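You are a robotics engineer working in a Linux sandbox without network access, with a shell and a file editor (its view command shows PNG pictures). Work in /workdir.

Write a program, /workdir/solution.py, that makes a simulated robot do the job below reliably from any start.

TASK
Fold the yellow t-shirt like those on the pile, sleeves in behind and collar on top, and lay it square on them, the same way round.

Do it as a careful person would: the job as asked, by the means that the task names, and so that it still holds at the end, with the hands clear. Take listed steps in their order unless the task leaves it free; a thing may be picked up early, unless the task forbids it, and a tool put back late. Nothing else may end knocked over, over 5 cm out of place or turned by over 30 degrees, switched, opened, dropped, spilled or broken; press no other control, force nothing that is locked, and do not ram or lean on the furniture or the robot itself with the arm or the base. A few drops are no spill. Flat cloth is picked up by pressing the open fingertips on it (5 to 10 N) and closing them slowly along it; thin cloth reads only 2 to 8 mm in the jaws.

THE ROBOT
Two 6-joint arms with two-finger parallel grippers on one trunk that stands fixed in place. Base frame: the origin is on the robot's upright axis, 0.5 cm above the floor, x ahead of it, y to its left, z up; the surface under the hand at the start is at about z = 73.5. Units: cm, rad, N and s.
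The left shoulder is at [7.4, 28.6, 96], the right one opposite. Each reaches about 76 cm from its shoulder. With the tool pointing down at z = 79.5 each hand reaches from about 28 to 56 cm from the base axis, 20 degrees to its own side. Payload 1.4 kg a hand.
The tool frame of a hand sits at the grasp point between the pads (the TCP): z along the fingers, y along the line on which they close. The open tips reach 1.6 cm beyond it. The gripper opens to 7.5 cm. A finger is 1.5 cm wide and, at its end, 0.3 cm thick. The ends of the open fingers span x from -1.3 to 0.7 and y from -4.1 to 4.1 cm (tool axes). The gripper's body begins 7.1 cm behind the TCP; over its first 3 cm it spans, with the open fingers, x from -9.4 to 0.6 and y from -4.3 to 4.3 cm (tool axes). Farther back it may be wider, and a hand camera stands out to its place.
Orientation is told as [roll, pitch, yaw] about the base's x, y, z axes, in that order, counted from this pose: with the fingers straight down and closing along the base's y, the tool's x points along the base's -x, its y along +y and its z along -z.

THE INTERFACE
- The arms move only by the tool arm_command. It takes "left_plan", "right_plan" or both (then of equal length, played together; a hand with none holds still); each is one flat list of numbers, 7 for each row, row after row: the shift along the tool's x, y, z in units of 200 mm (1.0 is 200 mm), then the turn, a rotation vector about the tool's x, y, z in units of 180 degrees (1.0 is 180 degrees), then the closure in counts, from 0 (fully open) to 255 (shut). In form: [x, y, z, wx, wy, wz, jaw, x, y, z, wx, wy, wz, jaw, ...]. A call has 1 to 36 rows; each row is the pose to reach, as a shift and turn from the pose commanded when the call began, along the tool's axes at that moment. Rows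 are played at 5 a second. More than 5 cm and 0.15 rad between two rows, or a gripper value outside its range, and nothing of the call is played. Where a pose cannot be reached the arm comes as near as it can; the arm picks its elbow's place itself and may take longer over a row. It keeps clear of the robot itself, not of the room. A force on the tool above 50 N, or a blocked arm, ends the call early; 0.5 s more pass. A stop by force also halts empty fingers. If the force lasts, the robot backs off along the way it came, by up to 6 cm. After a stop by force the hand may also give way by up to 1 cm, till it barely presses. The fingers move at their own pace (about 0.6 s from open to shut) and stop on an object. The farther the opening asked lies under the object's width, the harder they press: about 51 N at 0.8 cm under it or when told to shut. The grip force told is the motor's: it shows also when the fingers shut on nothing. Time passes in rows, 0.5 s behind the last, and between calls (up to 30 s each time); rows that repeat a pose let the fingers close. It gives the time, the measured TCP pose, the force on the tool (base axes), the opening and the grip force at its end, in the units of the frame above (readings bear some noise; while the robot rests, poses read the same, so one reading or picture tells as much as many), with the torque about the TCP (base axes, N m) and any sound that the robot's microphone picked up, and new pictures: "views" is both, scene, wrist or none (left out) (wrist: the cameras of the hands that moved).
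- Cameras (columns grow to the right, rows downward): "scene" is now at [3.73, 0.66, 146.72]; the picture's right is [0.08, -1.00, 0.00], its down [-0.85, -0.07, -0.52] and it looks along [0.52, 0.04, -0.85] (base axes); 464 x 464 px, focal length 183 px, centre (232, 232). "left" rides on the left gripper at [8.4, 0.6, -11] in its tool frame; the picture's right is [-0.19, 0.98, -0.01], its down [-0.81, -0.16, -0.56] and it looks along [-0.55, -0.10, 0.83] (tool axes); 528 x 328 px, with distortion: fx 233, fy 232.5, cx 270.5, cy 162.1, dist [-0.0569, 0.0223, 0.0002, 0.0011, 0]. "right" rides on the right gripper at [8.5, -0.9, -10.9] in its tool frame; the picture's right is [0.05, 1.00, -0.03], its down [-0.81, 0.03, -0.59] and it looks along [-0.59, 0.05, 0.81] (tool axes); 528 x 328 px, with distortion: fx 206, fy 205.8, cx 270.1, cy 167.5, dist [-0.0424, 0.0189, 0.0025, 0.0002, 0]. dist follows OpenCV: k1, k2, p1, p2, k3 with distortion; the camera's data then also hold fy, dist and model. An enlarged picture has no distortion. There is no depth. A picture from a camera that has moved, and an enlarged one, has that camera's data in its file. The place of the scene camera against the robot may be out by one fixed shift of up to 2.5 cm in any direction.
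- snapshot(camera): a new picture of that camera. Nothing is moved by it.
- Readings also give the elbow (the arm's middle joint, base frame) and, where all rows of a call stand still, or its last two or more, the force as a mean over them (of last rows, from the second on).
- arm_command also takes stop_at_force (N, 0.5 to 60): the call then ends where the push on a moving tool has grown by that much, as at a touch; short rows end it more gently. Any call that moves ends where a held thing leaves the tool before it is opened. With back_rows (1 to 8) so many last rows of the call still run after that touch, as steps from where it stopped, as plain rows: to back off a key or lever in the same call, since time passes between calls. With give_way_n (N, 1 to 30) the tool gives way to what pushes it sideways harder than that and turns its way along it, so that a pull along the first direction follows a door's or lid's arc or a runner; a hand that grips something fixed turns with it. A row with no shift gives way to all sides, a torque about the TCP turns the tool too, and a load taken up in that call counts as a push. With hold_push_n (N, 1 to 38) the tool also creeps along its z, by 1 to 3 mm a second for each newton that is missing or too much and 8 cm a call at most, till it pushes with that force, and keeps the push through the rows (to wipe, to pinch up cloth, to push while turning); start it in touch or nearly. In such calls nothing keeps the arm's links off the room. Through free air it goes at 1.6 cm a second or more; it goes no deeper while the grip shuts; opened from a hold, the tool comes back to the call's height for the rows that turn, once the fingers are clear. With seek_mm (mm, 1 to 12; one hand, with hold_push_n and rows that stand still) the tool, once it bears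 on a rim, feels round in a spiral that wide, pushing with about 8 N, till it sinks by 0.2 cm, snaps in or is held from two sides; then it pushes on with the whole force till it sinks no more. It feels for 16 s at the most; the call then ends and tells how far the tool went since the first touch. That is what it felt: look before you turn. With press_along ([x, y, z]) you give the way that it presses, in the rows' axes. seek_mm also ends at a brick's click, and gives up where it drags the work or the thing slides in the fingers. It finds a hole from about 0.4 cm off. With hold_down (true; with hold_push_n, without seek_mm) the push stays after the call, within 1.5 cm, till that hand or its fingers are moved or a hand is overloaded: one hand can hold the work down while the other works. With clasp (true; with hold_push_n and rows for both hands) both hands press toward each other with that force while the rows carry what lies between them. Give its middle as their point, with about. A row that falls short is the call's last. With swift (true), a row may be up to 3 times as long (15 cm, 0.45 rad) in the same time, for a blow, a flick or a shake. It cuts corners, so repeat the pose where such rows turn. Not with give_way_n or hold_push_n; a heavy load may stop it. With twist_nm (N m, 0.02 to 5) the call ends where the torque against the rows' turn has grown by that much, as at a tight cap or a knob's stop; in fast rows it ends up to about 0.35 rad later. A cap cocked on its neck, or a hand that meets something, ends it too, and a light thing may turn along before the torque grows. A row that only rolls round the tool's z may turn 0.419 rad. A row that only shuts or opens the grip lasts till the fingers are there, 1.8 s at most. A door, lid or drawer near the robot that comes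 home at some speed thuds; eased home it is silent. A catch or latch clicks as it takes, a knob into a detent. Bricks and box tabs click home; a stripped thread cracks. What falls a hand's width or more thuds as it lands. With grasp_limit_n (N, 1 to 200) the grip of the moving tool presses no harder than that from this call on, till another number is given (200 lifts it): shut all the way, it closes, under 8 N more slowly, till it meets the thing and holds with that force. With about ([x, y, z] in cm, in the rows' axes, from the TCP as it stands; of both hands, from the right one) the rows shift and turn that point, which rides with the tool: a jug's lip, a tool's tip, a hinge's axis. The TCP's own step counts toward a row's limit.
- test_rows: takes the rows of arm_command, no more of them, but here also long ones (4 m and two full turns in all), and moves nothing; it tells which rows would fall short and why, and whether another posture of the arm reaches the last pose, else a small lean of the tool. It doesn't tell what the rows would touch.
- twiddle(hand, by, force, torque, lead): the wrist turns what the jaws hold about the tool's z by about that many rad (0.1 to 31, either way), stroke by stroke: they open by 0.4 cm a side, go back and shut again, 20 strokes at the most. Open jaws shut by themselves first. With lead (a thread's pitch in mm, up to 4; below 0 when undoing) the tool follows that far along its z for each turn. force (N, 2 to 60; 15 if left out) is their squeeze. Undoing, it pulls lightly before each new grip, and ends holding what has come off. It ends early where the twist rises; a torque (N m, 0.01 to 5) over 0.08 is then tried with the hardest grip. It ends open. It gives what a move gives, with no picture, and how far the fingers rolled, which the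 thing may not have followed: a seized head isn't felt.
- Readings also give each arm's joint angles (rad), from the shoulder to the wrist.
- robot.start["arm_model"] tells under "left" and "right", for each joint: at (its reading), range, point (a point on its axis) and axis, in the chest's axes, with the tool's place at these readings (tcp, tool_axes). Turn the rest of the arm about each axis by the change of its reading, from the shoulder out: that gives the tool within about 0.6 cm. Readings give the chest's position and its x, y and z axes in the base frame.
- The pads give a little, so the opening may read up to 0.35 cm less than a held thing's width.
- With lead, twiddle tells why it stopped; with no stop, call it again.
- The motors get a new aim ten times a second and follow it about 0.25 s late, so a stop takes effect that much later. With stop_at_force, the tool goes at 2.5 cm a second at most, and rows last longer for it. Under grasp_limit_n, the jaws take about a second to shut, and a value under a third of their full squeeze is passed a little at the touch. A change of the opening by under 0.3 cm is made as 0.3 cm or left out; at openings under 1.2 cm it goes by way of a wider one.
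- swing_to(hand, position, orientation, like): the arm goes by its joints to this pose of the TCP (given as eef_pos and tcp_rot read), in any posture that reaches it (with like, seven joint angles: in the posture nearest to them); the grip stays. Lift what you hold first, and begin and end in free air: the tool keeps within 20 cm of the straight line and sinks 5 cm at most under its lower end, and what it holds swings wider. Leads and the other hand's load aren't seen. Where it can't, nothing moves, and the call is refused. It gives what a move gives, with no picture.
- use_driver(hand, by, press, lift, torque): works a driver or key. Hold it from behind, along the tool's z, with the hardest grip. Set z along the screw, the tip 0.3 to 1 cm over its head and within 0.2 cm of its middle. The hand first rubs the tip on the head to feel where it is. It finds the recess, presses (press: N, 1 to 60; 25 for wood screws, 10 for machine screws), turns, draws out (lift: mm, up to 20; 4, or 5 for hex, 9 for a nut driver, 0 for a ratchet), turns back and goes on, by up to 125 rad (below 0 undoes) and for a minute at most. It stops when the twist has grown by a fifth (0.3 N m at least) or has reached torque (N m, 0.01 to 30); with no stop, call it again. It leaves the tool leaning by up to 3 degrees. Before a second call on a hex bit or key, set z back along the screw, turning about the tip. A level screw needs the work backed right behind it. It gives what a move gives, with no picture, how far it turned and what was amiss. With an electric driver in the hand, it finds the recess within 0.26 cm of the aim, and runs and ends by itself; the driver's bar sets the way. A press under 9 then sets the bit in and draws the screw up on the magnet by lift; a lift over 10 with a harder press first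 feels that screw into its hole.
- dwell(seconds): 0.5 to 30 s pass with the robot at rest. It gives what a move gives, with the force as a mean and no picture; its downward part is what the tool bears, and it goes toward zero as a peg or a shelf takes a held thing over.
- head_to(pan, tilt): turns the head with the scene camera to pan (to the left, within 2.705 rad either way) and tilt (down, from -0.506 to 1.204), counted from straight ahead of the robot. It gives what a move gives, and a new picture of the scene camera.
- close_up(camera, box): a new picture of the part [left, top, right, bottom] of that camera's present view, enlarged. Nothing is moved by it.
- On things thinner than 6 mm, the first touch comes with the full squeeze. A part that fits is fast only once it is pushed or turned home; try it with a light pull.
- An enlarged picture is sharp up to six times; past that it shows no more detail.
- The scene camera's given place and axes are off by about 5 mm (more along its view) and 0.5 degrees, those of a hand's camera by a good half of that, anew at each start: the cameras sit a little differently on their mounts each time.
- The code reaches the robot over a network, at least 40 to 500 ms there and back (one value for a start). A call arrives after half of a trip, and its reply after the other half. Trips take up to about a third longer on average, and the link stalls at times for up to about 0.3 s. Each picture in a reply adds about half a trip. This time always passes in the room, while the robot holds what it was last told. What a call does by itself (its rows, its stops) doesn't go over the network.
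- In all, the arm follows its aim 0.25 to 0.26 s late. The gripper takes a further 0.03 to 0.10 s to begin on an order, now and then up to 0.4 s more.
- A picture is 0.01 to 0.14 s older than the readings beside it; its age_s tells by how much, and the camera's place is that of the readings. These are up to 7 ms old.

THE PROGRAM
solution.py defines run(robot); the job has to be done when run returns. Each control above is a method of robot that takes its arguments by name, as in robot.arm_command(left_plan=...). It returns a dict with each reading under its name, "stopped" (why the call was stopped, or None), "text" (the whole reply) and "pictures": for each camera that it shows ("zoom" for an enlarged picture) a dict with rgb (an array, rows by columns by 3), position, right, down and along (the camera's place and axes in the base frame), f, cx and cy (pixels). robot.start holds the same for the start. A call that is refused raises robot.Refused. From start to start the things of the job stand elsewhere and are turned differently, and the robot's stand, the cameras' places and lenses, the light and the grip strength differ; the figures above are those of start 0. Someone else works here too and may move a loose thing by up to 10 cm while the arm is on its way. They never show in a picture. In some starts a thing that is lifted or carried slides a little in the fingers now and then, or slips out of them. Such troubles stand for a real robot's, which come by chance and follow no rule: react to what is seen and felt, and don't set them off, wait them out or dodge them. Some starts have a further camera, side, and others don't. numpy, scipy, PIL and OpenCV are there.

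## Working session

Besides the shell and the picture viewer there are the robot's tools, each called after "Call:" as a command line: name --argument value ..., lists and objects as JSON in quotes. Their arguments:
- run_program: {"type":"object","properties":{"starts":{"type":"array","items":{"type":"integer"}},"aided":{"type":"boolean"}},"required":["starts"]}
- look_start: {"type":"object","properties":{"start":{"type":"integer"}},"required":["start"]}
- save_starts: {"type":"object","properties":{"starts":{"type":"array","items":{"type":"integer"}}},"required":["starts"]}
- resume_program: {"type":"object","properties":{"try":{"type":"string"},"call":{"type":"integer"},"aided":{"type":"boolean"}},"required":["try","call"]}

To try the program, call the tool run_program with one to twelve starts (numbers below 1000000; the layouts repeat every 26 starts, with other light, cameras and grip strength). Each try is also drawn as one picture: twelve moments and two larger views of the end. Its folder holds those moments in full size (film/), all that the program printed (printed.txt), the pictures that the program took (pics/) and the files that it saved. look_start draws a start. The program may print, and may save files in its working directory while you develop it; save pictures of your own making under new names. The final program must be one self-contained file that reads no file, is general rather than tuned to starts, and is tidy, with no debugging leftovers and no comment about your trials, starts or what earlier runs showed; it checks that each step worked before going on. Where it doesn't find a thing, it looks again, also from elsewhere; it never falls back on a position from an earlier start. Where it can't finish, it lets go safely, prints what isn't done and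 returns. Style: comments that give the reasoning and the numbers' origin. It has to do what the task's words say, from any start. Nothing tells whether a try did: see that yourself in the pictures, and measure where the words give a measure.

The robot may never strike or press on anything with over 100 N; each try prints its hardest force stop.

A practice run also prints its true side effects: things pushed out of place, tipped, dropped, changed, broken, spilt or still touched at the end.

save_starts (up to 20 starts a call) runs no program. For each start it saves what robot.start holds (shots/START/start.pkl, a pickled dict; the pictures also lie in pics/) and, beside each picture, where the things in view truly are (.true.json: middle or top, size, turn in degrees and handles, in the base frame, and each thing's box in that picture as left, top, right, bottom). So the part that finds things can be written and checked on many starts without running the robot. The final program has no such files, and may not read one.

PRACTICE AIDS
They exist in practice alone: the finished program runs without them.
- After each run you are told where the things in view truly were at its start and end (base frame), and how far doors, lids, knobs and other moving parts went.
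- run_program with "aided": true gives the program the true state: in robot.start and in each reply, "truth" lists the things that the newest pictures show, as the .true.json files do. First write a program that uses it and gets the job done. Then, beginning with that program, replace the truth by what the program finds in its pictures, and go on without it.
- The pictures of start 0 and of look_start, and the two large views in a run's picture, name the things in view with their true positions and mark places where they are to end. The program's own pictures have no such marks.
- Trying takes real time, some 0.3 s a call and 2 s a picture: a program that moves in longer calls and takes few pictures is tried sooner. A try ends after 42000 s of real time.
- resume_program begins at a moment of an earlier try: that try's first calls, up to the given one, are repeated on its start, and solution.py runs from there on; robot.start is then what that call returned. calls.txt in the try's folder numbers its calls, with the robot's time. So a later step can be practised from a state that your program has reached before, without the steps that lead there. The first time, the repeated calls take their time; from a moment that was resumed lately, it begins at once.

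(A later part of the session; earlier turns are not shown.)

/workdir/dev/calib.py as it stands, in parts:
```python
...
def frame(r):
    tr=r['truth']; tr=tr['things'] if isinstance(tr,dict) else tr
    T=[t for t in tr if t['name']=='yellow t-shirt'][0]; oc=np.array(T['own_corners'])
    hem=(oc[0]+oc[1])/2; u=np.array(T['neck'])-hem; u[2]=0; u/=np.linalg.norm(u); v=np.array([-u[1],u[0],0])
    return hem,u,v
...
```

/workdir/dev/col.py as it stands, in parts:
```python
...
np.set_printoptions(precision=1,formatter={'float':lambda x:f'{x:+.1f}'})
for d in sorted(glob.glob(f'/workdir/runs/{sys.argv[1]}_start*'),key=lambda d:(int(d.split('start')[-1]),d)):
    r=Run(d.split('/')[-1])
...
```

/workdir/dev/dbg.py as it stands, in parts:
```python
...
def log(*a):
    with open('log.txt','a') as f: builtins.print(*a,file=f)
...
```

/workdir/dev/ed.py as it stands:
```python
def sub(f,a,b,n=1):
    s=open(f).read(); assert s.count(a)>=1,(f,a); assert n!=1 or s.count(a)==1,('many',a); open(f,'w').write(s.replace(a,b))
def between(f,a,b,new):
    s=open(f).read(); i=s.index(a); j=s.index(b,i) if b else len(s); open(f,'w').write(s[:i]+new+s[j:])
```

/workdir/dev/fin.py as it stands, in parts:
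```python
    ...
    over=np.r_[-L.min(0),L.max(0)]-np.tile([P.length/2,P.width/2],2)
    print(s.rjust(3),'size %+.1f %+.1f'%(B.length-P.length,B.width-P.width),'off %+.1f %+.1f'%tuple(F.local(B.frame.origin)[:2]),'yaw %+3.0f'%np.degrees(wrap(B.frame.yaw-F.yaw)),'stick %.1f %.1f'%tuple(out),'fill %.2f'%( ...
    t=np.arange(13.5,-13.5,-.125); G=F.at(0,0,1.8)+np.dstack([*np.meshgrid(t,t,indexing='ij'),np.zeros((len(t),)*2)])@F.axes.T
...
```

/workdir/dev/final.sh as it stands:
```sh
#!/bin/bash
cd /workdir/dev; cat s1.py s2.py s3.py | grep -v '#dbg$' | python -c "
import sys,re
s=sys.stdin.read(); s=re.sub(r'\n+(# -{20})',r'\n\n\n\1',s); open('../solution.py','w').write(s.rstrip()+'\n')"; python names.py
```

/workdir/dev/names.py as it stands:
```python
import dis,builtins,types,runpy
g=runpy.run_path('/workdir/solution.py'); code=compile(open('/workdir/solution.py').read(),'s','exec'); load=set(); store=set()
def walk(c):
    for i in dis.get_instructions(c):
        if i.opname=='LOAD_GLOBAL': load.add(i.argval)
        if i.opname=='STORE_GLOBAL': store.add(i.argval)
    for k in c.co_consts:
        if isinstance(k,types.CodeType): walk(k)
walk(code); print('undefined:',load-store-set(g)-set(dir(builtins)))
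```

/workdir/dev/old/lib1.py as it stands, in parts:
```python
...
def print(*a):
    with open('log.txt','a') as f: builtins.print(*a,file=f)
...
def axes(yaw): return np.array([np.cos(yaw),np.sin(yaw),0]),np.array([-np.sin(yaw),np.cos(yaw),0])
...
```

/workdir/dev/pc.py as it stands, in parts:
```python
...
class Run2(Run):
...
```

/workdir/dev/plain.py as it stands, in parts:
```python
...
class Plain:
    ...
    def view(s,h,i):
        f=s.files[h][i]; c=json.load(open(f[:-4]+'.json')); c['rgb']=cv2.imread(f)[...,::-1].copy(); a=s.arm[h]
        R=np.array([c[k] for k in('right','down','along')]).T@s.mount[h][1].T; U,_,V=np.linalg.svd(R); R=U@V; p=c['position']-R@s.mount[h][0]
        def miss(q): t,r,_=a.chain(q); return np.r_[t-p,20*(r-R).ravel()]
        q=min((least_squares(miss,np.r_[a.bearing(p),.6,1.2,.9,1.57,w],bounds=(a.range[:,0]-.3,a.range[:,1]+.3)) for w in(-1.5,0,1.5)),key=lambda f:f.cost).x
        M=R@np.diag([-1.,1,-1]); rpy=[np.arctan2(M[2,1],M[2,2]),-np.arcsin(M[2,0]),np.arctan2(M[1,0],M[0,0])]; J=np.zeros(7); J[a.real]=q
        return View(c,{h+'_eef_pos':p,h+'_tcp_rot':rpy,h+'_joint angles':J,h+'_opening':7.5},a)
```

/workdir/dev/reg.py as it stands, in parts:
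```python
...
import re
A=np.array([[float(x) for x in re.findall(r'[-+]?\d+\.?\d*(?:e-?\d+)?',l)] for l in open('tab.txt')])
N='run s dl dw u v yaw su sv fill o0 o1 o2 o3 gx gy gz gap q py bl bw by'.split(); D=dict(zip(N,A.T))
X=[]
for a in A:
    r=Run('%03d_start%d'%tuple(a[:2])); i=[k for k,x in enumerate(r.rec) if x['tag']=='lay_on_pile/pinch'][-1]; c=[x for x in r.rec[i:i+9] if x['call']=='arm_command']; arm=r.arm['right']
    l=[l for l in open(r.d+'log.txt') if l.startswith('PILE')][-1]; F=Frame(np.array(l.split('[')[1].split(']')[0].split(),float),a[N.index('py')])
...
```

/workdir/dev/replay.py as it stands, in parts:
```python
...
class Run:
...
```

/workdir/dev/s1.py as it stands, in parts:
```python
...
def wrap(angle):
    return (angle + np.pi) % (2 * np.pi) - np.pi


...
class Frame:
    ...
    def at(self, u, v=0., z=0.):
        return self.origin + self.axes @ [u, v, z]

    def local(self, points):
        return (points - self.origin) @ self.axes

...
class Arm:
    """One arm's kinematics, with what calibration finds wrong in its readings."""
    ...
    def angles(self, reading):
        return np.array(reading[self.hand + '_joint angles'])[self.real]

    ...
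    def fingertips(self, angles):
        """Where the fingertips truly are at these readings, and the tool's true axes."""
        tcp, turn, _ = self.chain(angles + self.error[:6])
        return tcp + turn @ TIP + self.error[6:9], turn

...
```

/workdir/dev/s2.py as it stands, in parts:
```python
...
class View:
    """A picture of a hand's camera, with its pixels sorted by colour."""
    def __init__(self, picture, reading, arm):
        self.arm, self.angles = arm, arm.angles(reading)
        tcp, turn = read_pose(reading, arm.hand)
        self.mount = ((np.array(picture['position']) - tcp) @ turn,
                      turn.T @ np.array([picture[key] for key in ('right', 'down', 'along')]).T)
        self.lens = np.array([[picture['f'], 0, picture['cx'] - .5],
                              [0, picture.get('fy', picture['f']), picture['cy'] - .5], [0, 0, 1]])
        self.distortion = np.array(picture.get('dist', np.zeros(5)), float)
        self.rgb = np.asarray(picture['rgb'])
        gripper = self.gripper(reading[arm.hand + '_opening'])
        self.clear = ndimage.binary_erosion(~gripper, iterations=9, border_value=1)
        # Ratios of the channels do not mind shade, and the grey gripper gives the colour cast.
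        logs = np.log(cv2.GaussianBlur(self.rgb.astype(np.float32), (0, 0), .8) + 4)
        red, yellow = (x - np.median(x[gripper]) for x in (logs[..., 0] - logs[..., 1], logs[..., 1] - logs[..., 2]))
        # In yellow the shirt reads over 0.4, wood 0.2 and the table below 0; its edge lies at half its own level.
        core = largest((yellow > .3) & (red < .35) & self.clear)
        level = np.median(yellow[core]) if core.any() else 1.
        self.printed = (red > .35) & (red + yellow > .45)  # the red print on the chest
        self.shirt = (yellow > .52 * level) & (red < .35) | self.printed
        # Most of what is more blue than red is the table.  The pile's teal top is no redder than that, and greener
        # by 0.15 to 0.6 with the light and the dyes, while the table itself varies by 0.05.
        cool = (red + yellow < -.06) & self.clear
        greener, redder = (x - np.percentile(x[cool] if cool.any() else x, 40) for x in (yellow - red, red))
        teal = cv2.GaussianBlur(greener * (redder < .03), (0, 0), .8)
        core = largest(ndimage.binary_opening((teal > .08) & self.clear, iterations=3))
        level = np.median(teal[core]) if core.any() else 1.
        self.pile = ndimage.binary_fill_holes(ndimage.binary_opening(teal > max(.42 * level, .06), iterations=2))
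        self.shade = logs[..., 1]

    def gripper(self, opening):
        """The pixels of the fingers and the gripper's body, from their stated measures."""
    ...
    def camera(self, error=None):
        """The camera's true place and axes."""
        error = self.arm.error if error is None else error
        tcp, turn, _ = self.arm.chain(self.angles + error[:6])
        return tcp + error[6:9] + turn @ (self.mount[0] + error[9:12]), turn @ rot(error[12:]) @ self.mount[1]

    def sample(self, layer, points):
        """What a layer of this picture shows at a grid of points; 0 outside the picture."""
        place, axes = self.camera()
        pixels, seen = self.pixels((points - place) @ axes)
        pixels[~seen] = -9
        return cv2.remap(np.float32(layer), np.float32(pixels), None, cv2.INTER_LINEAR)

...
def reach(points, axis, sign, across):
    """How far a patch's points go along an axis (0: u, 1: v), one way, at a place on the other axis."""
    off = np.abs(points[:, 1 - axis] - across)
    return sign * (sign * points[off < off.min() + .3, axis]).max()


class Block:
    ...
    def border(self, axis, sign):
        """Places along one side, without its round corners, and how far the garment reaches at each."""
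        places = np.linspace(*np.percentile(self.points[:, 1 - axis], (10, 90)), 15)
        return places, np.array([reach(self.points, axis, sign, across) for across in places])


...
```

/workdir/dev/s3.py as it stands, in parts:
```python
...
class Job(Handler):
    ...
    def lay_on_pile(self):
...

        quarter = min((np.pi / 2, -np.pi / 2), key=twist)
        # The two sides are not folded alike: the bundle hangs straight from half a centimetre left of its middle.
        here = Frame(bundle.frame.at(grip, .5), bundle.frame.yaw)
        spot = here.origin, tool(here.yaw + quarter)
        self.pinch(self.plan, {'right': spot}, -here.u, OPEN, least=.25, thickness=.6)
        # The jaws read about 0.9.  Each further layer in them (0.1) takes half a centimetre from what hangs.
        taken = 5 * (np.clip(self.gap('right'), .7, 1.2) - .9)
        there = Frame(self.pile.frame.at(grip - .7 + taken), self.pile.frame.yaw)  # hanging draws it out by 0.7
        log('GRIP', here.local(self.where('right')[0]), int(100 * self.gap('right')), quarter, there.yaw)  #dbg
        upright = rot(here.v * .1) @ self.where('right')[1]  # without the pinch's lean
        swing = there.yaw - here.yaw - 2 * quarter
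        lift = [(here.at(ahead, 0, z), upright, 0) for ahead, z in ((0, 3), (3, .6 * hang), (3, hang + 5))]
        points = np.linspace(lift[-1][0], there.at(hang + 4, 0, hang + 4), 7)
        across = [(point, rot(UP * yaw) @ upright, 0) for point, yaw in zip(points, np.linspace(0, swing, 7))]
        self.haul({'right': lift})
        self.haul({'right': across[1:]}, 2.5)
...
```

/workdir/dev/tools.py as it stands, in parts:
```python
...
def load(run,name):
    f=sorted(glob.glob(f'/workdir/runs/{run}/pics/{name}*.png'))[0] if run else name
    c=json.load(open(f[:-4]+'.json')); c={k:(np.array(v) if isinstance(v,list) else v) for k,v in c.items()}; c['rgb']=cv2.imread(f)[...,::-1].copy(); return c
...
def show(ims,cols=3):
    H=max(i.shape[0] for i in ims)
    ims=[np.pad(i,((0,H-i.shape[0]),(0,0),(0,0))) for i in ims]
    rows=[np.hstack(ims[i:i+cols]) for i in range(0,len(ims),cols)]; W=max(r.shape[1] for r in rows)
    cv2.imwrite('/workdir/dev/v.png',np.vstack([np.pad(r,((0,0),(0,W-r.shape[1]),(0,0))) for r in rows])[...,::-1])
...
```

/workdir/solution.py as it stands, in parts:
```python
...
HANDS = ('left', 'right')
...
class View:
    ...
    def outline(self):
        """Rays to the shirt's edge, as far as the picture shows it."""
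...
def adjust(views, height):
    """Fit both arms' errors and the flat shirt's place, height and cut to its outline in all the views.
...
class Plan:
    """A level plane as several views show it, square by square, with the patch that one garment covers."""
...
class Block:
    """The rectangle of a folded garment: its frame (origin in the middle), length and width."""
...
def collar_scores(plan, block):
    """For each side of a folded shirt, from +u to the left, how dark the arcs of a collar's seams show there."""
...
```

```bash
cd /workdir/dev && export OMP_NUM_THREADS=1; cat > stress.py <<'E'
from pc import *
import replay
rd=cv2.imread; rng=np.random.default_rng(0)
for name in ('040_start216','040_start117','036_start104'):
  r=Run2(name); c=np.array([l for l in open(r.d+'log.txt') if l.startswith('PILE')][0].split('[')[1].split(']')[0].split(),float); E={h:r.arm[h].error for h in HANDS}
  for sat,gain,noise in ((1,1,0),(.7,1,0),(.55,1,0),(1,.55,2),(.8,1.5,4)):
    def imread(f):
        x=rd(f).astype(float); g=x.mean(2,keepdims=True); return np.uint8(np.clip((g+(x-g)*sat)*gain+rng.normal(0,noise,x.shape)+.5,0,255))
    cv2.imread=imread; o=f'{name} {sat} {gain} {noise}:'
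    try:
        for h in HANDS: r.arm[h].error=E[h]
        plan=Plan([r.view(s) for s in r.shots[20:23]],c,22,'pile'); b=min((Block(plan,a) for a in(0,.8)),key=lambda b:np.ptp(b.points[:,:2],axis=0).prod()); sc=collar_scores(plan,b)
        o+=f' area {plan.area:.0f} {(b.frame.origin-c)[:2]} ratio {sc.max()/np.sort(sc)[-2]:.1f}'
        for h in HANDS: r.arm[h].error=np.zeros(15)
        V=[v for v in (r.view(s) for s in r.shots[:18]) if len(v.outline())>30]; o+=f' views {len(V)}'; e,sh,cut,m=adjust(V,73.5); o+=f' {sh.origin} {np.percentile(m,80):.2f}'
    except Exception as e: o+=repr(e)[:40]
    print(o)
E
python stress.py
```

```text
040_start216 1 1 0: area 288 [0.11 0.01] ratio 2.4 views 18 [ 22.8  -11.    73.32] 0.41
040_start216 0.7 1 0: area 259 [0.03 0.11] ratio 3.1 views 18 [ 22.8  -10.99  73.33] 0.41
040_start216 0.55 1 0: area 10 [-2.05  8.92] ratio 1.7 views 4 [-10234.24 -45427.22     73.5 ] 393901.09
040_start216 1 0.55 2: area 281 [0.14 0.03] ratio 3.0 views 18 [ 22.84 -10.99  73.33] 0.45
040_start216 0.8 1.5 4: area 275 [ 0.1  -0.03] ratio 2.1 views 18 [ 22.84 -11.    73.33] 0.41
040_start117 1 1 0: area 288 [-0.06 -0.09] ratio 3.7 views 18 [21.72 -3.1  73.53] 0.50
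040_start117 0.7 1 0: area 280 [-0.02 -0.11] ratio 4.2 views 18 [21.69 -3.09 73.53] 0.47
040_start117 0.55 1 0: area 268 [ 0.01 -0.22] ratio 3.6 views 17 [21.79 -3.19 73.5 ] 0.46
040_start117 1 0.55 2: area 286 [-0.01 -0.09] ratio 3.2 views 18 [21.68 -3.11 73.52] 0.49
040_start117 0.8 1.5 4: area 283 [-0.03 -0.1 ] ratio 3.9 views 18 [21.65 -3.08 73.55] 0.47
036_start104 1 1 0: area 306 [-0.01  0.03] ratio 3.6 views 18 [26.44 -2.73 73.7 ] 0.53
036_start104 0.7 1 0: area 306 [-0.01  0.03] ratio 3.5 views 18 [26.41 -2.74 73.72] 0.58
036_start104 0.55 1 0: area 306 [-0.01  0.03] ratio 3.4 views 9 [26.4  -1.58 73.7 ] 0.64
036_start104 1 0.55 2: area 306 [-0.02  0.03] ratio 3.5 views 18 [26.48 -2.73 73.68] 0.52
036_start104 0.8 1.5 4: area 306 [-0.02  0.08] ratio 3.2 views 18 [26.41 -2.73 73.7 ] 0.60
```

```bash
cd /workdir/dev && export OMP_NUM_THREADS=1; cat > lv.py <<'E'
from replay import *
out=[]
for f in glob.glob('/workdir/shots/*/start.pkl'):
    s=pickle.load(open(f,'rb')); T={t['name']:t for k in('scene','left') for t in json.load(open(f[:-9]+f'pics/000_{k}.true.json'))['things']}
    if 'yellow t-shirt' not in T: continue
    for h in HANDS:
        v=View(s['pictures'][h],s,Arm(s,h)); a=np.linspace(0,6.28,40)[:,None]; rad=np.linspace(1,10,10); P=np.array(T['yellow t-shirt']['centre'])+np.dstack([rad*np.cos(a),rad*np.sin(a),0*a*rad]); ok=v.sample(v.clear&~v.printed,P)>.99
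        if ok.sum()<60: continue
        L=np.log(v.sample(v.rgb,P)+4)[ok]; g=np.log(v.rgb[v.gripper(7.5)]+4.); out.append([np.median(L[:,i]-L[:,i+1])-np.median(g[:,i]-g[:,i+1]) for i in(0,1)])
o=np.array(out); print(len(o),o.mean(0),o.std(0),np.sort(o[:,1])[:8],np.sort(o[:,0])[-5:])
E
python lv.py; cat > fin2.py <<'E'
# fin2.py RUN: end states of a clean-build run, in the pile's frame, and the film's last large view
from plain import *
import sys,re
from multiprocessing import Pool
def one(d):
    s=d.split('start')[-1]
    if 'lies on' not in open(d+'/printed.txt').read(): return s,np.zeros((216,216,3),np.uint8)
    r=Plain(d.split('/')[-1]); n=len(r.files['right']); views=[r.view('right',i) for i in range(n-3,n)]; pv=[r.view('right',i) for i in range(11,14)]
    c=Plan(pv,np.r_[36,-40,r.table+3],30,'pile').inside.mean(0); plan=Plan(pv,c,22,'pile')
    b=min((Block(plan,a) for a in(0,.8)),key=lambda b:np.ptp(b.points[:,:2],axis=0).prod()); P=Block(plan,wrap(b.frame.yaw+collar_scores(plan,b).argmax()*np.pi/2)); F=P.frame
    plan=Plan(views,F.at(0,0,1.5),22); B=Block(plan,F.yaw); L=F.local(plan.inside)[:,:2]; over=np.r_[-L.min(0),L.max(0)]-np.r_[-P.points.min(0)[:2],P.points.max(0)[:2]]
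    o=' '.join([s,'size %+.1f %+.1f'%(B.length-P.length,B.width-P.width),'off %+.1f %+.1f'%tuple(F.local(B.frame.origin)[:2]),'yaw %+3.0f'%np.degrees(wrap(B.frame.yaw-F.yaw)),'beyond pile (fold,right,collar,left) %+.1f %+.1f %+.1f %+.1f'%tuple(over)])
    t=np.arange(13.5,-13.5,-.125); G=F.at(0,0,1.8)+np.dstack([*np.meshgrid(t,t,indexing='ij'),np.zeros((len(t),)*2)])@F.axes.T; num=0; den=1e-9
    for v in views:
        w=(v.sample(v.clear,G)>.99)/np.linalg.norm(G-v.camera()[0],axis=2)**24*35.**24; num=num+v.sample(v.rgb,G)*w[...,None]; den=den+w
    im=num/den[...,None]; im=np.uint8(np.clip(im*200/np.percentile(im[...,1],90),0,255)).copy(); q=lambda u,v:(int(round((13.5-v)*8)),int(round((13.5-u)*8)))
    cv2.rectangle(im,q(P.length/2+.4,P.width/2+.4),q(-P.length/2-.4,-P.width/2-.4),(255,255,255),1); cv2.putText(im,s,(3,14),0,.5,(255,0,0),1); return o,im
with Pool(2) as p: R=p.map(one,sorted(glob.glob(f'/workdir/runs/{sys.argv[1]}_start*')))
print(*[r[0] for r in R],sep='\n'); show([r[1] for r in R],6)
E
python fin2.py 038
```

```text
234 [0.1  0.56] [0.03 0.1 ] [0.37 0.39 0.39 0.4  0.4  0.41 0.41 0.41] [0.17 0.17 0.17 0.17 0.19]
208 size +0.9 -0.3 off +0.6 +1.0 yaw -10 beyond pile (fold,right,collar,left) +0.2 +0.3 +2.4 +1.9
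209 size +1.2 +1.1 off -0.8 -0.3 yaw  +4 beyond pile (fold,right,collar,left) +1.3 +1.0 +0.3 +0.5
210 size +0.5 +0.3 off +0.0 -0.2 yaw  +2 beyond pile (fold,right,collar,left) +0.2 +0.4 +0.8 -0.6
211 size +1.0 +0.3 off -0.2 +0.2 yaw  +0 beyond pile (fold,right,collar,left) +0.6 +0.1 +0.8 +0.5
212 size +0.8 +0.7 off -1.0 -0.3 yaw  +4 beyond pile (fold,right,collar,left) +1.7 +0.7 -0.2 +0.4
213 size +1.1 +0.3 off -0.5 -1.0 yaw  -1 beyond pile (fold,right,collar,left) +0.9 +1.4 +0.8 -0.7
214 size +0.9 -0.6 off -1.2 -0.3 yaw  -0 beyond pile (fold,right,collar,left) +1.5 +0.2 -0.4 -0.8
215 size +0.6 +0.0 off -1.8 -0.1 yaw  -3 beyond pile (fold,right,collar,left) +2.4 +0.3 -1.1 +0.3
216
217 size +0.5 +1.1 off -0.8 -0.1 yaw  -1 beyond pile (fold,right,collar,left) +1.1 +0.7 -0.0 +0.7
218 size +0.7 +0.8 off -0.9 +0.1 yaw  -0 beyond pile (fold,right,collar,left) +1.3 +0.4 -0.3 +0.5
219 size +0.7 +1.3 off -1.3 -0.5 yaw  -1 beyond pile (fold,right,collar,left) +1.5 +1.6 -0.7 -0.2
```

View /workdir/dev/v.png

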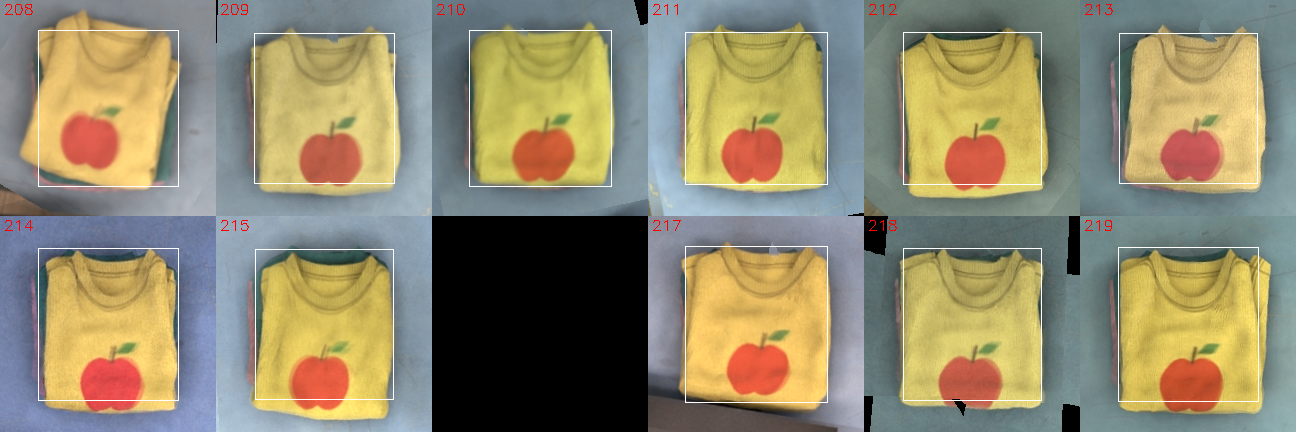

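```bash
cd /workdir/dev && export OMP_NUM_THREADS=1; cat > reg2.py <<'E'
from replay import *
import re
A=np.array([[float(x) for x in re.findall(r'[-+]?\d+\.?\d*(?:e-?\d+)?',l)] for l in open('tab.txt')])
N='run s dl dw u v yaw su sv fill o0 o1 o2 o3 gx gy gz gap q py bl bw by'.split(); A=A[A[:,N.index('q')]>0]; D=dict(zip(N,A.T)); X=[]
for a in A:
    r=Run('%03d_start%d'%tuple(a[:2])); n=[x['n'] for x in r.rec if x['tag']=='lay_on_pile/pinch'][-1]; S=[s for s in r.shots if s[0]<n]
    V=[r.view(s) for s in S if 'survey' in s[1]][-4:]; pre=r.view(S[-1]); c=np.r_[55,0,r.table+1]
    B=Block(Plan(V,c,20),0); F=B.frame; g=reach(B.points,0,-1,0)+6.6
    R=Block(Plan(V[1::2],c,20),0); L=Block(Plan(V[::2],c,20),0); P=F.local(Plan([pre],c,20).inside)
    far=np.mean([reach(P,1,1,g+k)-reach(B.points,1,1,g+k) for k in(-4,-3,-2,-1)])
    x=r.rec[n-1]; arm=r.arm['right']; p,T=arm.fingertips(arm.angles(x))
    X.append([F.local(R.frame.origin)[1],F.local(L.frame.origin)[1],far,np.degrees(R.frame.yaw-F.yaw),np.degrees(np.polyfit(*B.border(0,-1),1)[0]),np.degrees(T[2,0]),np.mean([reach(B.points,1,s,g-2) for s in(1,-1)])])
K=('rv','lv','far','ryaw','foldslope','xtilt','mid'); D.update(zip(K,np.array(X).T))
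for k in K: print(k,round(D[k].mean(),2),round(D[k].std(),2),[round(float(np.corrcoef(D[t],D[k])[0,1]),2) for t in('v','yaw')],D[k][D['s']%26==0])
print(np.corrcoef(D['v'],D['yaw'])[0,1],D['v'].std(),D['yaw'].std(),D['yaw'].mean())
E
python reg2.py
```

```text
rv 0.25 0.34 [0.36, 0.04] [0.55 0.51 1.24]
lv -0.2 0.32 [-0.47, 0.19] [-0.93 -0.69 -1.26]
far 1.51 0.45 [-0.03, 0.05] [1.39 1.07 2.45]
ryaw 0.89 1.94 [0.15, 0.27] [ 2.62 -0.77  5.54]
foldslope -0.02 1.63 [0.11, 0.33] [ 0.92  1.27 -1.54]
xtilt -3.62 1.67 [0.35, -0.01] [-0.52 -2.53 -2.96]
mid 0.01 0.08 [-0.18, 0.17] [-0.05 -0.   -0.22]
-0.2557378083997657 0.5228454331241457 2.9571773634977787 -0.5714285714285714
```

```bash
cd /workdir/dev && python - <<'E'
from ed import *
sub('s3.py','''grip - .7 + taken), self.pile.frame.yaw)  # hanging draws it out by 0.7''','''grip - .4 + taken), self.pile.frame.yaw)  # hanging lengthens it by 0.8''')
sub('s2.py','the shirt reads over 0.4, wood 0.2','the shirt reads 0.4 to 0.8, wood 0.2')
E
./final.sh; awk 'length>120' ../solution.py; grep -cE 'draw\(|mark\(|peek|VAR|dbg|open\(|pickle' ../solution.py; for i in 1 2 3; do cp s$i.py old/s${i}_041.py; done; cp ../solution.py old/final_041.py; sed -n '288,322p' ../solution.py
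```

```text
undefined: set()
0

    def __init__(self, picture, reading, arm):
        self.arm, self.angles = arm, arm.angles(reading)
        tcp, turn = read_pose(reading, arm.hand)
        self.mount = ((np.array(picture['position']) - tcp) @ turn,
                      turn.T @ np.array([picture[key] for key in ('right', 'down', 'along')]).T)
        self.lens = np.array([[picture['f'], 0, picture['cx'] - .5],
                              [0, picture.get('fy', picture['f']), picture['cy'] - .5], [0, 0, 1]])
        self.distortion = np.array(picture.get('dist', np.zeros(5)), float)
        self.rgb = np.asarray(picture['rgb'])
        gripper = self.gripper(reading[arm.hand + '_opening'])
        self.clear = ndimage.binary_erosion(~gripper, iterations=9, border_value=1)
        # Ratios of the channels do not mind shade, and the grey gripper gives the colour cast.
        logs = np.log(cv2.GaussianBlur(self.rgb.astype(np.float32), (0, 0), .8) + 4)
        red, yellow = (x - np.median(x[gripper]) for x in (logs[..., 0] - logs[..., 1], logs[..., 1] - logs[..., 2]))
        # In yellow the shirt reads 0.4 to 0.8, wood 0.2 and the table below 0; its edge lies at half its own level.
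        core = largest((yellow > .3) & (red < .35) & self.clear)
        level = np.median(yellow[core]) if core.any() else 1.
        self.printed = (red > .35) & (red + yellow > .45)  # the red print on the chest
        self.shirt = (yellow > .52 * level) & (red < .35) | self.printed
        # Most of what is more blue than red is the table.  The pile's teal top is no redder than that, and greener
        # by 0.15 to 0.6 with the light and the dyes, while the table itself varies by 0.05.
        cool = (red + yellow < -.06) & self.clear
        greener, redder = (x - np.percentile(x[cool] if cool.any() else x, 40) for x in (yellow - red, red))
        teal = cv2.GaussianBlur(greener * (redder < .03), (0, 0), .8)
        core = largest(ndimage.binary_opening((teal > .08) & self.clear, iterations=3))
        level = np.median(teal[core]) if core.any() else 1.
        self.pile = ndimage.binary_fill_holes(ndimage.binary_opening(teal > max(.42 * level, .06), iterations=2))
        self.shade = logs[..., 1]

    def gripper(self, opening):
        """The pixels of the fingers and the gripper's body, from their stated measures."""
        finger = [(x, opening / 2 + y, z) for z, xs, ys in ((1.8, (-1.5, .9), (0, .5)), (-7.1, (-9.4, .9), (-.2, 2.6)))
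                  for x in xs for y in ys]
        body = [(x, y, z) for x in (-9.4, .6) for y in (-6, 6) for z in (-6.4, -10)]
```

Call:
run_program --starts '[220,221,222,223,224,225,226,227,228,229,230,231]'

```text
start 220: the program ran to its end; ended at 365 s after 175 calls; force stops 0; side effects: none; picture: runs/042_start220/film.png
truly, at the start (base frame, cm): yellow t-shirt middle [44.1, -6.3, 74.3], its own corners (two of the hem, then the upper outer ends) [[26.1, 11.7, 74.2], [21.6, -18.1, 74.3], [50.6, -30.6, 74.3], [57.6, 15.0, 74.3]], the middle of its top edge [61.9, -9.0, 74.2], 100% lying open; folded teal t-shirt middle [33.4, -44.9, 76.9]; folded pink t-shirt middle [32.7, -45.3, 75.0]; descaler canister middle [47.1, 37.6, 80.0], turned 19.0 degrees
truly, at the end (base frame, cm): yellow t-shirt middle [33.0, -46.3, 78.4], its own corners (two of the hem, then the upper outer ends) [[32.2, -34.4, 79.3], [40.4, -40.4, 78.7], [30.3, -44.7, 78.1], [37.9, -45.1, 79.1]], the middle of its top edge [37.1, -36.7, 78.2], 28% lying open; descaler canister middle [47.1, 37.6, 80.0], turned 19.0 degrees; folded teal t-shirt middle [33.4, -44.9, 76.5]; folded pink t-shirt middle [32.7, -45.3, 74.9]
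The shirt lies on the pile: its size is off by 1.3 cm, its edges by up to 1.0 cm, and cloth sticks out by up to 1.1 cm.

start 221: the program ran to its end; ended at 316 s after 175 calls; force stops 0; side effects: none; picture: runs/042_start221/film.png
truly, at the start (base frame, cm): yellow t-shirt middle [41.5, -0.6, 74.1], its own corners (two of the hem, then the upper outer ends) [[19.2, 11.6, 74.0], [23.2, -18.2, 74.1], [54.6, -22.1, 74.1], [48.5, 23.5, 74.1]], the middle of its top edge [59.4, 1.8, 74.0], 100% lying open; folded teal t-shirt middle [34.8, -40.2, 76.7]; folded pink t-shirt middle [34.0, -39.8, 74.8]
truly, at the end (base frame, cm): yellow t-shirt middle [34.5, -39.6, 77.9], its own corners (two of the hem, then the upper outer ends) [[43.0, -32.8, 78.2], [44.6, -41.1, 78.3], [33.3, -36.0, 77.4], [38.2, -43.7, 78.2]], the middle of its top edge [44.6, -38.2, 78.2], 28% lying open; folded teal t-shirt middle [34.7, -40.4, 76.1]; folded pink t-shirt middle [34.0, -39.9, 74.6]; round canister middle [42.7, 47.6, 78.8], turned 161.0 degrees; plastic cup middle [66.1, -44.7, 79.9], turned 177.0 degrees
The shirt lies on the pile: its size is off by 0.9 cm, its edges by up to 1.5 cm, and cloth sticks out by up to 0.9 cm.

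start 222: the program ran to its end; ended at 395 s after 175 calls; force stops 0; side effects: none; picture: runs/042_start222/film.png
truly, at the start (base frame, cm): yellow t-shirt middle [43.0, -7.6, 74.1], its own corners (two of the hem, then the upper outer ends) [[23.9, 9.1, 74.0], [21.4, -20.9, 74.1], [51.2, -31.4, 74.1], [55.0, 14.5, 74.1]], the middle of its top edge [61.0, -9.1, 74.0], 100% lying open; folded teal t-shirt middle [31.4, -48.8, 76.7]; folded pink t-shirt middle [30.6, -48.5, 74.8]; detergent jug middle [43.7, 39.9, 85.8], turned 159.0 degrees
truly, at the end (base frame, cm): yellow t-shirt middle [30.8, -48.8, 78.0], its own corners (two of the hem, then the upper outer ends) [[38.0, -40.7, 78.3], [39.9, -49.5, 78.2], [30.5, -46.0, 77.9], [34.5, -52.2, 78.3]], the middle of its top edge [39.8, -44.0, 78.2], 28% lying open; detergent jug middle [43.7, 39.9, 85.8], turned 159.0 degrees; folded teal t-shirt middle [31.2, -48.7, 76.2]; folded pink t-shirt middle [30.5, -48.4, 74.6]; table bell middle [64.2, -51.4, 78.7], turned 75.0 degrees
The shirt lies on the pile: its size is off by 1.2 cm, its edges by up to 1.3 cm, and cloth sticks out by up to 0.7 cm.

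start 223: the program ran to its end; ended at 326 s after 175 calls; force stops 0; side effects: none; picture: runs/042_start223/film.png
truly, at the start (base frame, cm): yellow t-shirt middle [48.7, -4.6, 74.1], its own corners (two of the hem, then the upper outer ends) [[25.8, 6.3, 74.1], [31.5, -23.3, 74.1], [63.1, -25.2, 74.2], [54.2, 20.0, 74.2]], the middle of its top edge [66.4, -1.1, 74.0], 100% lying open; folded teal t-shirt middle [37.0, -36.8, 76.8]; folded pink t-shirt middle [36.4, -36.2, 74.8]
truly, at the end (base frame, cm): yellow t-shirt middle [35.1, -37.6, 78.1], its own corners (two of the hem, then the upper outer ends) [[46.3, -33.7, 79.0], [43.4, -45.2, 78.3], [33.4, -33.1, 77.7], [37.0, -42.2, 79.0]], the middle of its top edge [45.2, -38.8, 78.2], 29% lying open; folded teal t-shirt middle [36.8, -37.0, 76.3]; folded pink t-shirt middle [36.4, -36.2, 74.7]; table bell middle [67.9, -45.3, 78.8], turned 81.0 degrees
The shirt lies on the pile: its size is off by 0.5 cm, its edges by up to 1.0 cm, and cloth sticks out by up to 1.2 cm.

start 224: the program ran to its end; ended at 302 s after 175 calls; force stops 0; side effects: none; picture: runs/042_start224/film.png
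truly, at the start (base frame, cm): yellow t-shirt middle [42.0, -5.3, 74.0], its own corners (two of the hem, then the upper outer ends) [[17.4, 1.1, 73.9], [28.5, -26.9, 74.0], [59.8, -23.0, 74.1], [42.9, 19.8, 74.1]], the middle of its top edge [58.7, 1.3, 73.9], 100% lying open; folded teal t-shirt middle [37.0, -39.3, 76.7]; folded pink t-shirt middle [36.5, -38.7, 74.7]
truly, at the end (base frame, cm): yellow t-shirt middle [36.1, -39.6, 78.1], its own corners (two of the hem, then the upper outer ends) [[46.1, -33.2, 77.5], [35.8, -46.8, 76.9], [40.4, -40.8, 78.5], [39.3, -42.5, 79.0]], the middle of its top edge [47.2, -39.9, 77.6], 31% lying open; folded teal t-shirt middle [36.9, -39.3, 76.3]; folded pink t-shirt middle [36.4, -38.7, 74.6]; starch packet middle [72.1, 43.1, 82.8], turned -129.0 degrees
The shirt lies on the pile: its size is off by 2.3 cm, its edges by up to 1.6 cm, and cloth sticks out by up to 1.2 cm.

start 225: the program ran to its end; ended at 318 s after 175 calls; force stops 0; side effects: none; picture: runs/042_start225/film.png
truly, at the start (base frame, cm): yellow t-shirt middle [45.7, -3.7, 74.6], its own corners (two of the hem, then the upper outer ends) [[23.0, 7.7, 74.5], [28.1, -22.0, 74.6], [59.5, -24.6, 74.6], [51.8, 20.7, 74.6]], the middle of its top edge [63.5, -0.6, 74.5], 100% lying open; folded teal t-shirt middle [43.3, -49.8, 77.3]; folded pink t-shirt middle [43.4, -49.0, 75.3]; table bell middle [36.2, 42.1, 79.2], turned 90.0 degrees
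truly, at the end (base frame, cm): yellow t-shirt middle [42.2, -50.1, 78.7], its own corners (two of the hem, then the upper outer ends) [[53.8, -55.1, 78.6], [41.5, -60.1, 78.9], [45.9, -46.7, 78.3], [39.8, -54.8, 79.4]], the middle of its top edge [47.3, -59.6, 78.1], 29% lying open; table bell middle [36.2, 42.1, 79.2], turned 90.0 degrees; folded teal t-shirt middle [43.1, -49.8, 76.9]; canning jar middle [54.7, 41.6, 80.6], turned -132.0 degrees; folded pink t-shirt middle [43.3, -49.0, 75.2]; descaler canister middle [72.0, 40.0, 80.3], turned 119.0 degrees
The shirt lies on the pile: its size is off by 1.1 cm, its edges by up to 1.3 cm, and cloth sticks out by up to 0.9 cm.

start 226: the program ran to its end; ended at 327 s after 176 calls; force stops 0; side effects: none; picture: runs/042_start226/film.png
truly, at the start (base frame, cm): yellow t-shirt middle [38.3, -1.4, 75.1], its own corners (two of the hem, then the upper outer ends) [[17.1, 12.5, 75.1], [18.7, -17.6, 75.2], [49.7, -23.8, 75.2], [47.1, 22.1, 75.2]], the middle of its top edge [56.3, -0.4, 75.1], 100% lying open; folded teal t-shirt middle [29.7, -44.9, 77.8]; folded pink t-shirt middle [29.1, -45.5, 75.9]
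truly, at the end (base frame, cm): yellow t-shirt middle [29.7, -46.7, 79.0], its own corners (two of the hem, then the upper outer ends) [[27.3, -37.2, 79.5], [31.0, -38.3, 79.4], [26.0, -45.4, 78.6], [34.3, -43.5, 79.3]], the middle of its top edge [29.9, -36.6, 79.3], 28% lying open; folded teal t-shirt middle [29.7, -45.0, 77.2]; folded pink t-shirt middle [29.1, -45.5, 75.7]; fabric dye box middle [65.0, 41.7, 79.9], turned 21.0 degrees
The shirt lies on the pile: its size is off by 1.2 cm, its edges by up to 1.2 cm, and cloth sticks out by up to 0.9 cm.

start 227: the program ran to its end; ended at 309 s after 175 calls; force stops 0; side effects: none; picture: runs/042_start227/film.png
truly, at the start (base frame, cm): yellow t-shirt middle [40.4, 3.1, 73.5], its own corners (two of the hem, then the upper outer ends) [[18.5, 16.0, 73.5], [21.5, -14.0, 73.6], [52.7, -18.8, 73.6], [48.2, 27.0, 73.6]], the middle of its top edge [58.3, 4.9, 73.5], 100% lying open; folded teal t-shirt middle [36.4, -46.7, 76.2]; folded pink t-shirt middle [35.6, -46.7, 74.3]
truly, at the end (base frame, cm): yellow t-shirt middle [35.2, -47.9, 77.4], its own corners (two of the hem, then the upper outer ends) [[40.6, -37.1, 78.9], [45.3, -45.8, 78.1], [31.7, -45.9, 76.8], [39.8, -51.0, 77.5]], the middle of its top edge [43.7, -42.7, 77.8], 27% lying open; folded teal t-shirt middle [36.3, -46.8, 75.6]; folded pink t-shirt middle [35.6, -46.7, 74.1]; table bell middle [55.1, 46.9, 78.2], turned 149.0 degrees; plastic cup middle [68.0, -48.2, 79.3], turned -24.0 degrees
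The shirt lies on the pile: its size is off by 0.9 cm, its edges by up to 0.8 cm, and cloth sticks out by up to 0.7 cm.

start 228: the program ran to its end; ended at 316 s after 175 calls; force stops 0; side effects: none; picture: runs/042_start228/film.png
truly, at the start (base frame, cm): yellow t-shirt middle [49.4, 0.7, 73.4], its own corners (two of the hem, then the upper outer ends) [[24.8, 7.1, 73.3], [36.0, -20.8, 73.4], [67.3, -16.9, 73.5], [50.3, 25.9, 73.5]], the middle of its top edge [66.2, 7.4, 73.3], 100% lying open; folded teal t-shirt middle [40.8, -45.6, 76.1]; folded pink t-shirt middle [41.0, -44.8, 74.1]; table bell middle [39.1, 45.2, 78.1], turned -110.0 degrees
truly, at the end (base frame, cm): yellow t-shirt middle [39.9, -44.0, 77.3], its own corners (two of the hem, then the upper outer ends) [[51.0, -49.0, 78.2], [43.4, -54.0, 78.4], [42.3, -40.0, 76.8], [37.4, -48.6, 77.5]], the middle of its top edge [44.6, -52.4, 78.4], 29% lying open; table bell middle [39.1, 45.2, 78.1], turned -110.0 degrees; folded teal t-shirt middle [40.7, -45.5, 75.5]; folded pink t-shirt middle [41.0, -44.7, 73.9]
The shirt lies on the pile: its size is off by 0.9 cm, its edges by up to 1.2 cm, and cloth sticks out by up to 0.8 cm.

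start 229: the program ran to its end; ended at 304 s after 175 calls; force stops 0; side effects: none; picture: runs/042_start229/film.png
truly, at the start (base frame, cm): yellow t-shirt middle [43.2, 0.5, 74.1], its own corners (two of the hem, then the upper outer ends) [[21.5, 13.8, 74.0], [24.1, -16.2, 74.1], [55.3, -21.5, 74.2], [51.3, 24.3, 74.2]], the middle of its top edge [61.2, 2.1, 74.0], 100% lying open; folded teal t-shirt middle [38.0, -41.9, 76.8]; folded pink t-shirt middle [37.6, -41.2, 74.8]
truly, at the end (base frame, cm): yellow t-shirt middle [37.5, -42.9, 78.1], its own corners (two of the hem, then the upper outer ends) [[47.8, -43.2, 77.6], [44.0, -49.9, 77.8], [38.5, -39.0, 77.5], [37.9, -49.7, 78.6]], the middle of its top edge [47.3, -46.6, 77.6], 26% lying open; folded teal t-shirt middle [37.9, -42.0, 76.3]; folded pink t-shirt middle [37.5, -41.2, 74.7]
The shirt lies on the pile: its size is off by 0.8 cm, its edges by up to 1.4 cm, and cloth sticks out by up to 1.2 cm.

start 230: the program ran to its end; ended at 378 s after 195 calls; force stops 0; side effects: none; picture: runs/042_start230/film.png
truly, at the start (base frame, cm): yellow t-shirt middle [46.9, 1.9, 74.2], its own corners (two of the hem, then the upper outer ends) [[26.0, 16.3, 74.1], [26.9, -13.8, 74.2], [57.8, -20.8, 74.3], [56.3, 25.2, 74.3]], the middle of its top edge [64.9, 2.5, 74.1], 100% lying open; folded teal t-shirt middle [36.8, -42.0, 76.9]; folded pink t-shirt middle [36.0, -42.1, 74.9]
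truly, at the end (base frame, cm): yellow t-shirt middle [36.3, -41.6, 78.0], its own corners (two of the hem, then the upper outer ends) [[39.1, -31.8, 77.8], [46.3, -40.0, 78.1], [34.0, -40.4, 77.2], [41.5, -43.8, 78.3]], the middle of its top edge [43.9, -34.2, 77.6], 29% lying open; folded teal t-shirt middle [36.8, -42.1, 76.3]; folded pink t-shirt middle [36.0, -42.1, 74.7]; descaler canister middle [64.1, 46.5, 80.0], turned 30.0 degrees
Looking again: the shirt has moved.
Looking again: the shirt has moved.
The shirt lies on the pile: its size is off by 1.1 cm, its edges by up to 1.5 cm, and cloth sticks out by up to 1.3 cm.

start 231: the program ran to its end; ended at 334 s after 175 calls; force stops 0; side effects: none; picture: runs/042_start231/film.png
truly, at the start (base frame, cm): yellow t-shirt middle [41.5, 1.6, 75.1], its own corners (two of the hem, then the upper outer ends) [[24.1, 20.1, 75.1], [18.6, -9.5, 75.2], [47.3, -22.9, 75.2], [55.6, 22.4, 75.2]], the middle of its top edge [59.2, -1.7, 75.1], 100% lying open; round canister middle [40.1, 46.8, 79.9], turned -87.0 degrees; folded teal t-shirt middle [38.7, -44.4, 77.8]; folded pink t-shirt middle [37.8, -44.2, 75.9]
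truly, at the end (base frame, cm): yellow t-shirt middle [37.8, -45.6, 79.2], its own corners (two of the hem, then the upper outer ends) [[43.9, -36.5, 79.0], [47.1, -44.0, 79.1], [36.8, -42.4, 78.7], [42.8, -47.9, 79.7]], the middle of its top edge [46.0, -39.7, 79.0], 27% lying open; round canister middle [40.1, 46.8, 79.9], turned -87.0 degrees; folded teal t-shirt middle [38.6, -44.5, 77.3]; folded pink t-shirt middle [37.8, -44.2, 75.7]
The shirt lies on the pile: its size is off by 0.8 cm, its edges by up to 0.6 cm, and cloth sticks out by up to 0.8 cm.
```

Call:
save_starts --starts '[220,221,222,223,224,225,226,227,228,229,230,231]'

```text
shots/220: start.pkl, pics/000_scene.true.json, pics/000_right.true.json, pics/000_left.true.json
shots/221: start.pkl, pics/000_scene.true.json, pics/000_right.true.json, pics/000_left.true.json
shots/222: start.pkl, pics/000_scene.true.json, pics/000_right.true.json, pics/000_left.true.json
shots/223: start.pkl, pics/000_scene.true.json, pics/000_right.true.json, pics/000_left.true.json
shots/224: start.pkl, pics/000_scene.true.json, pics/000_right.true.json, pics/000_left.true.json
shots/225: start.pkl, pics/000_scene.true.json, pics/000_right.true.json, pics/000_left.true.json
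shots/226: start.pkl, pics/000_scene.true.json, pics/000_right.true.json, pics/000_left.true.json
shots/227: start.pkl, pics/000_scene.true.json, pics/000_right.true.json, pics/000_left.true.json
shots/228: start.pkl, pics/000_scene.true.json, pics/000_right.true.json, pics/000_left.true.json
shots/229: start.pkl, pics/000_scene.true.json, pics/000_right.true.json, pics/000_left.true.json
shots/230: start.pkl, pics/000_scene.true.json, pics/000_right.true.json, pics/000_left.true.json
shots/231: start.pkl, pics/000_scene.true.json, pics/000_right.true.json, pics/000_left.true.json
```

```bash
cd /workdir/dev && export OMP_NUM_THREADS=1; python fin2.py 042
```

```text
220 size +1.4 +1.0 off -0.3 -0.0 yaw  +0 beyond pile (fold,right,collar,left) +1.0 +0.7 +0.9 +0.3
221 size +0.9 +0.6 off +1.1 +0.7 yaw  -2 beyond pile (fold,right,collar,left) -0.6 -0.4 +2.1 +1.3
222 size +1.1 +0.5 off +0.7 +0.7 yaw  -3 beyond pile (fold,right,collar,left) -0.0 -0.0 +1.6 +0.7
223 size +0.6 +0.5 off -0.7 -0.8 yaw  -3 beyond pile (fold,right,collar,left) +0.9 +1.5 +0.4 -0.6
224 size +2.1 +1.3 off +0.4 +0.4 yaw  +3 beyond pile (fold,right,collar,left) +1.4 +0.9 +2.0 +0.7
225 size +1.1 +0.5 off +0.7 -0.4 yaw  +0 beyond pile (fold,right,collar,left) -0.2 +0.8 +1.9 -0.1
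226 size +1.2 +0.5 off -0.6 +0.0 yaw  -1 beyond pile (fold,right,collar,left) +1.1 +0.2 +0.3 +0.1
227 size +0.9 -0.0 off -0.4 -0.2 yaw  -3 beyond pile (fold,right,collar,left) +0.9 +0.1 +0.2 +0.4
228 size +0.8 +0.9 off -0.7 +0.4 yaw  +6 beyond pile (fold,right,collar,left) +1.3 +0.5 +0.0 +1.4
229 size +0.7 +0.0 off +0.9 -0.8 yaw  -2 beyond pile (fold,right,collar,left) -0.5 +0.9 +2.5 -0.7
230 size +1.0 +0.7 off +1.0 +1.0 yaw  -2 beyond pile (fold,right,collar,left) -0.5 -0.3 +2.2 +1.4
231 size +0.7 +0.1 off -0.3 -0.1 yaw  +2 beyond pile (fold,right,collar,left) +0.8 +0.3 +0.7 +0.1
```

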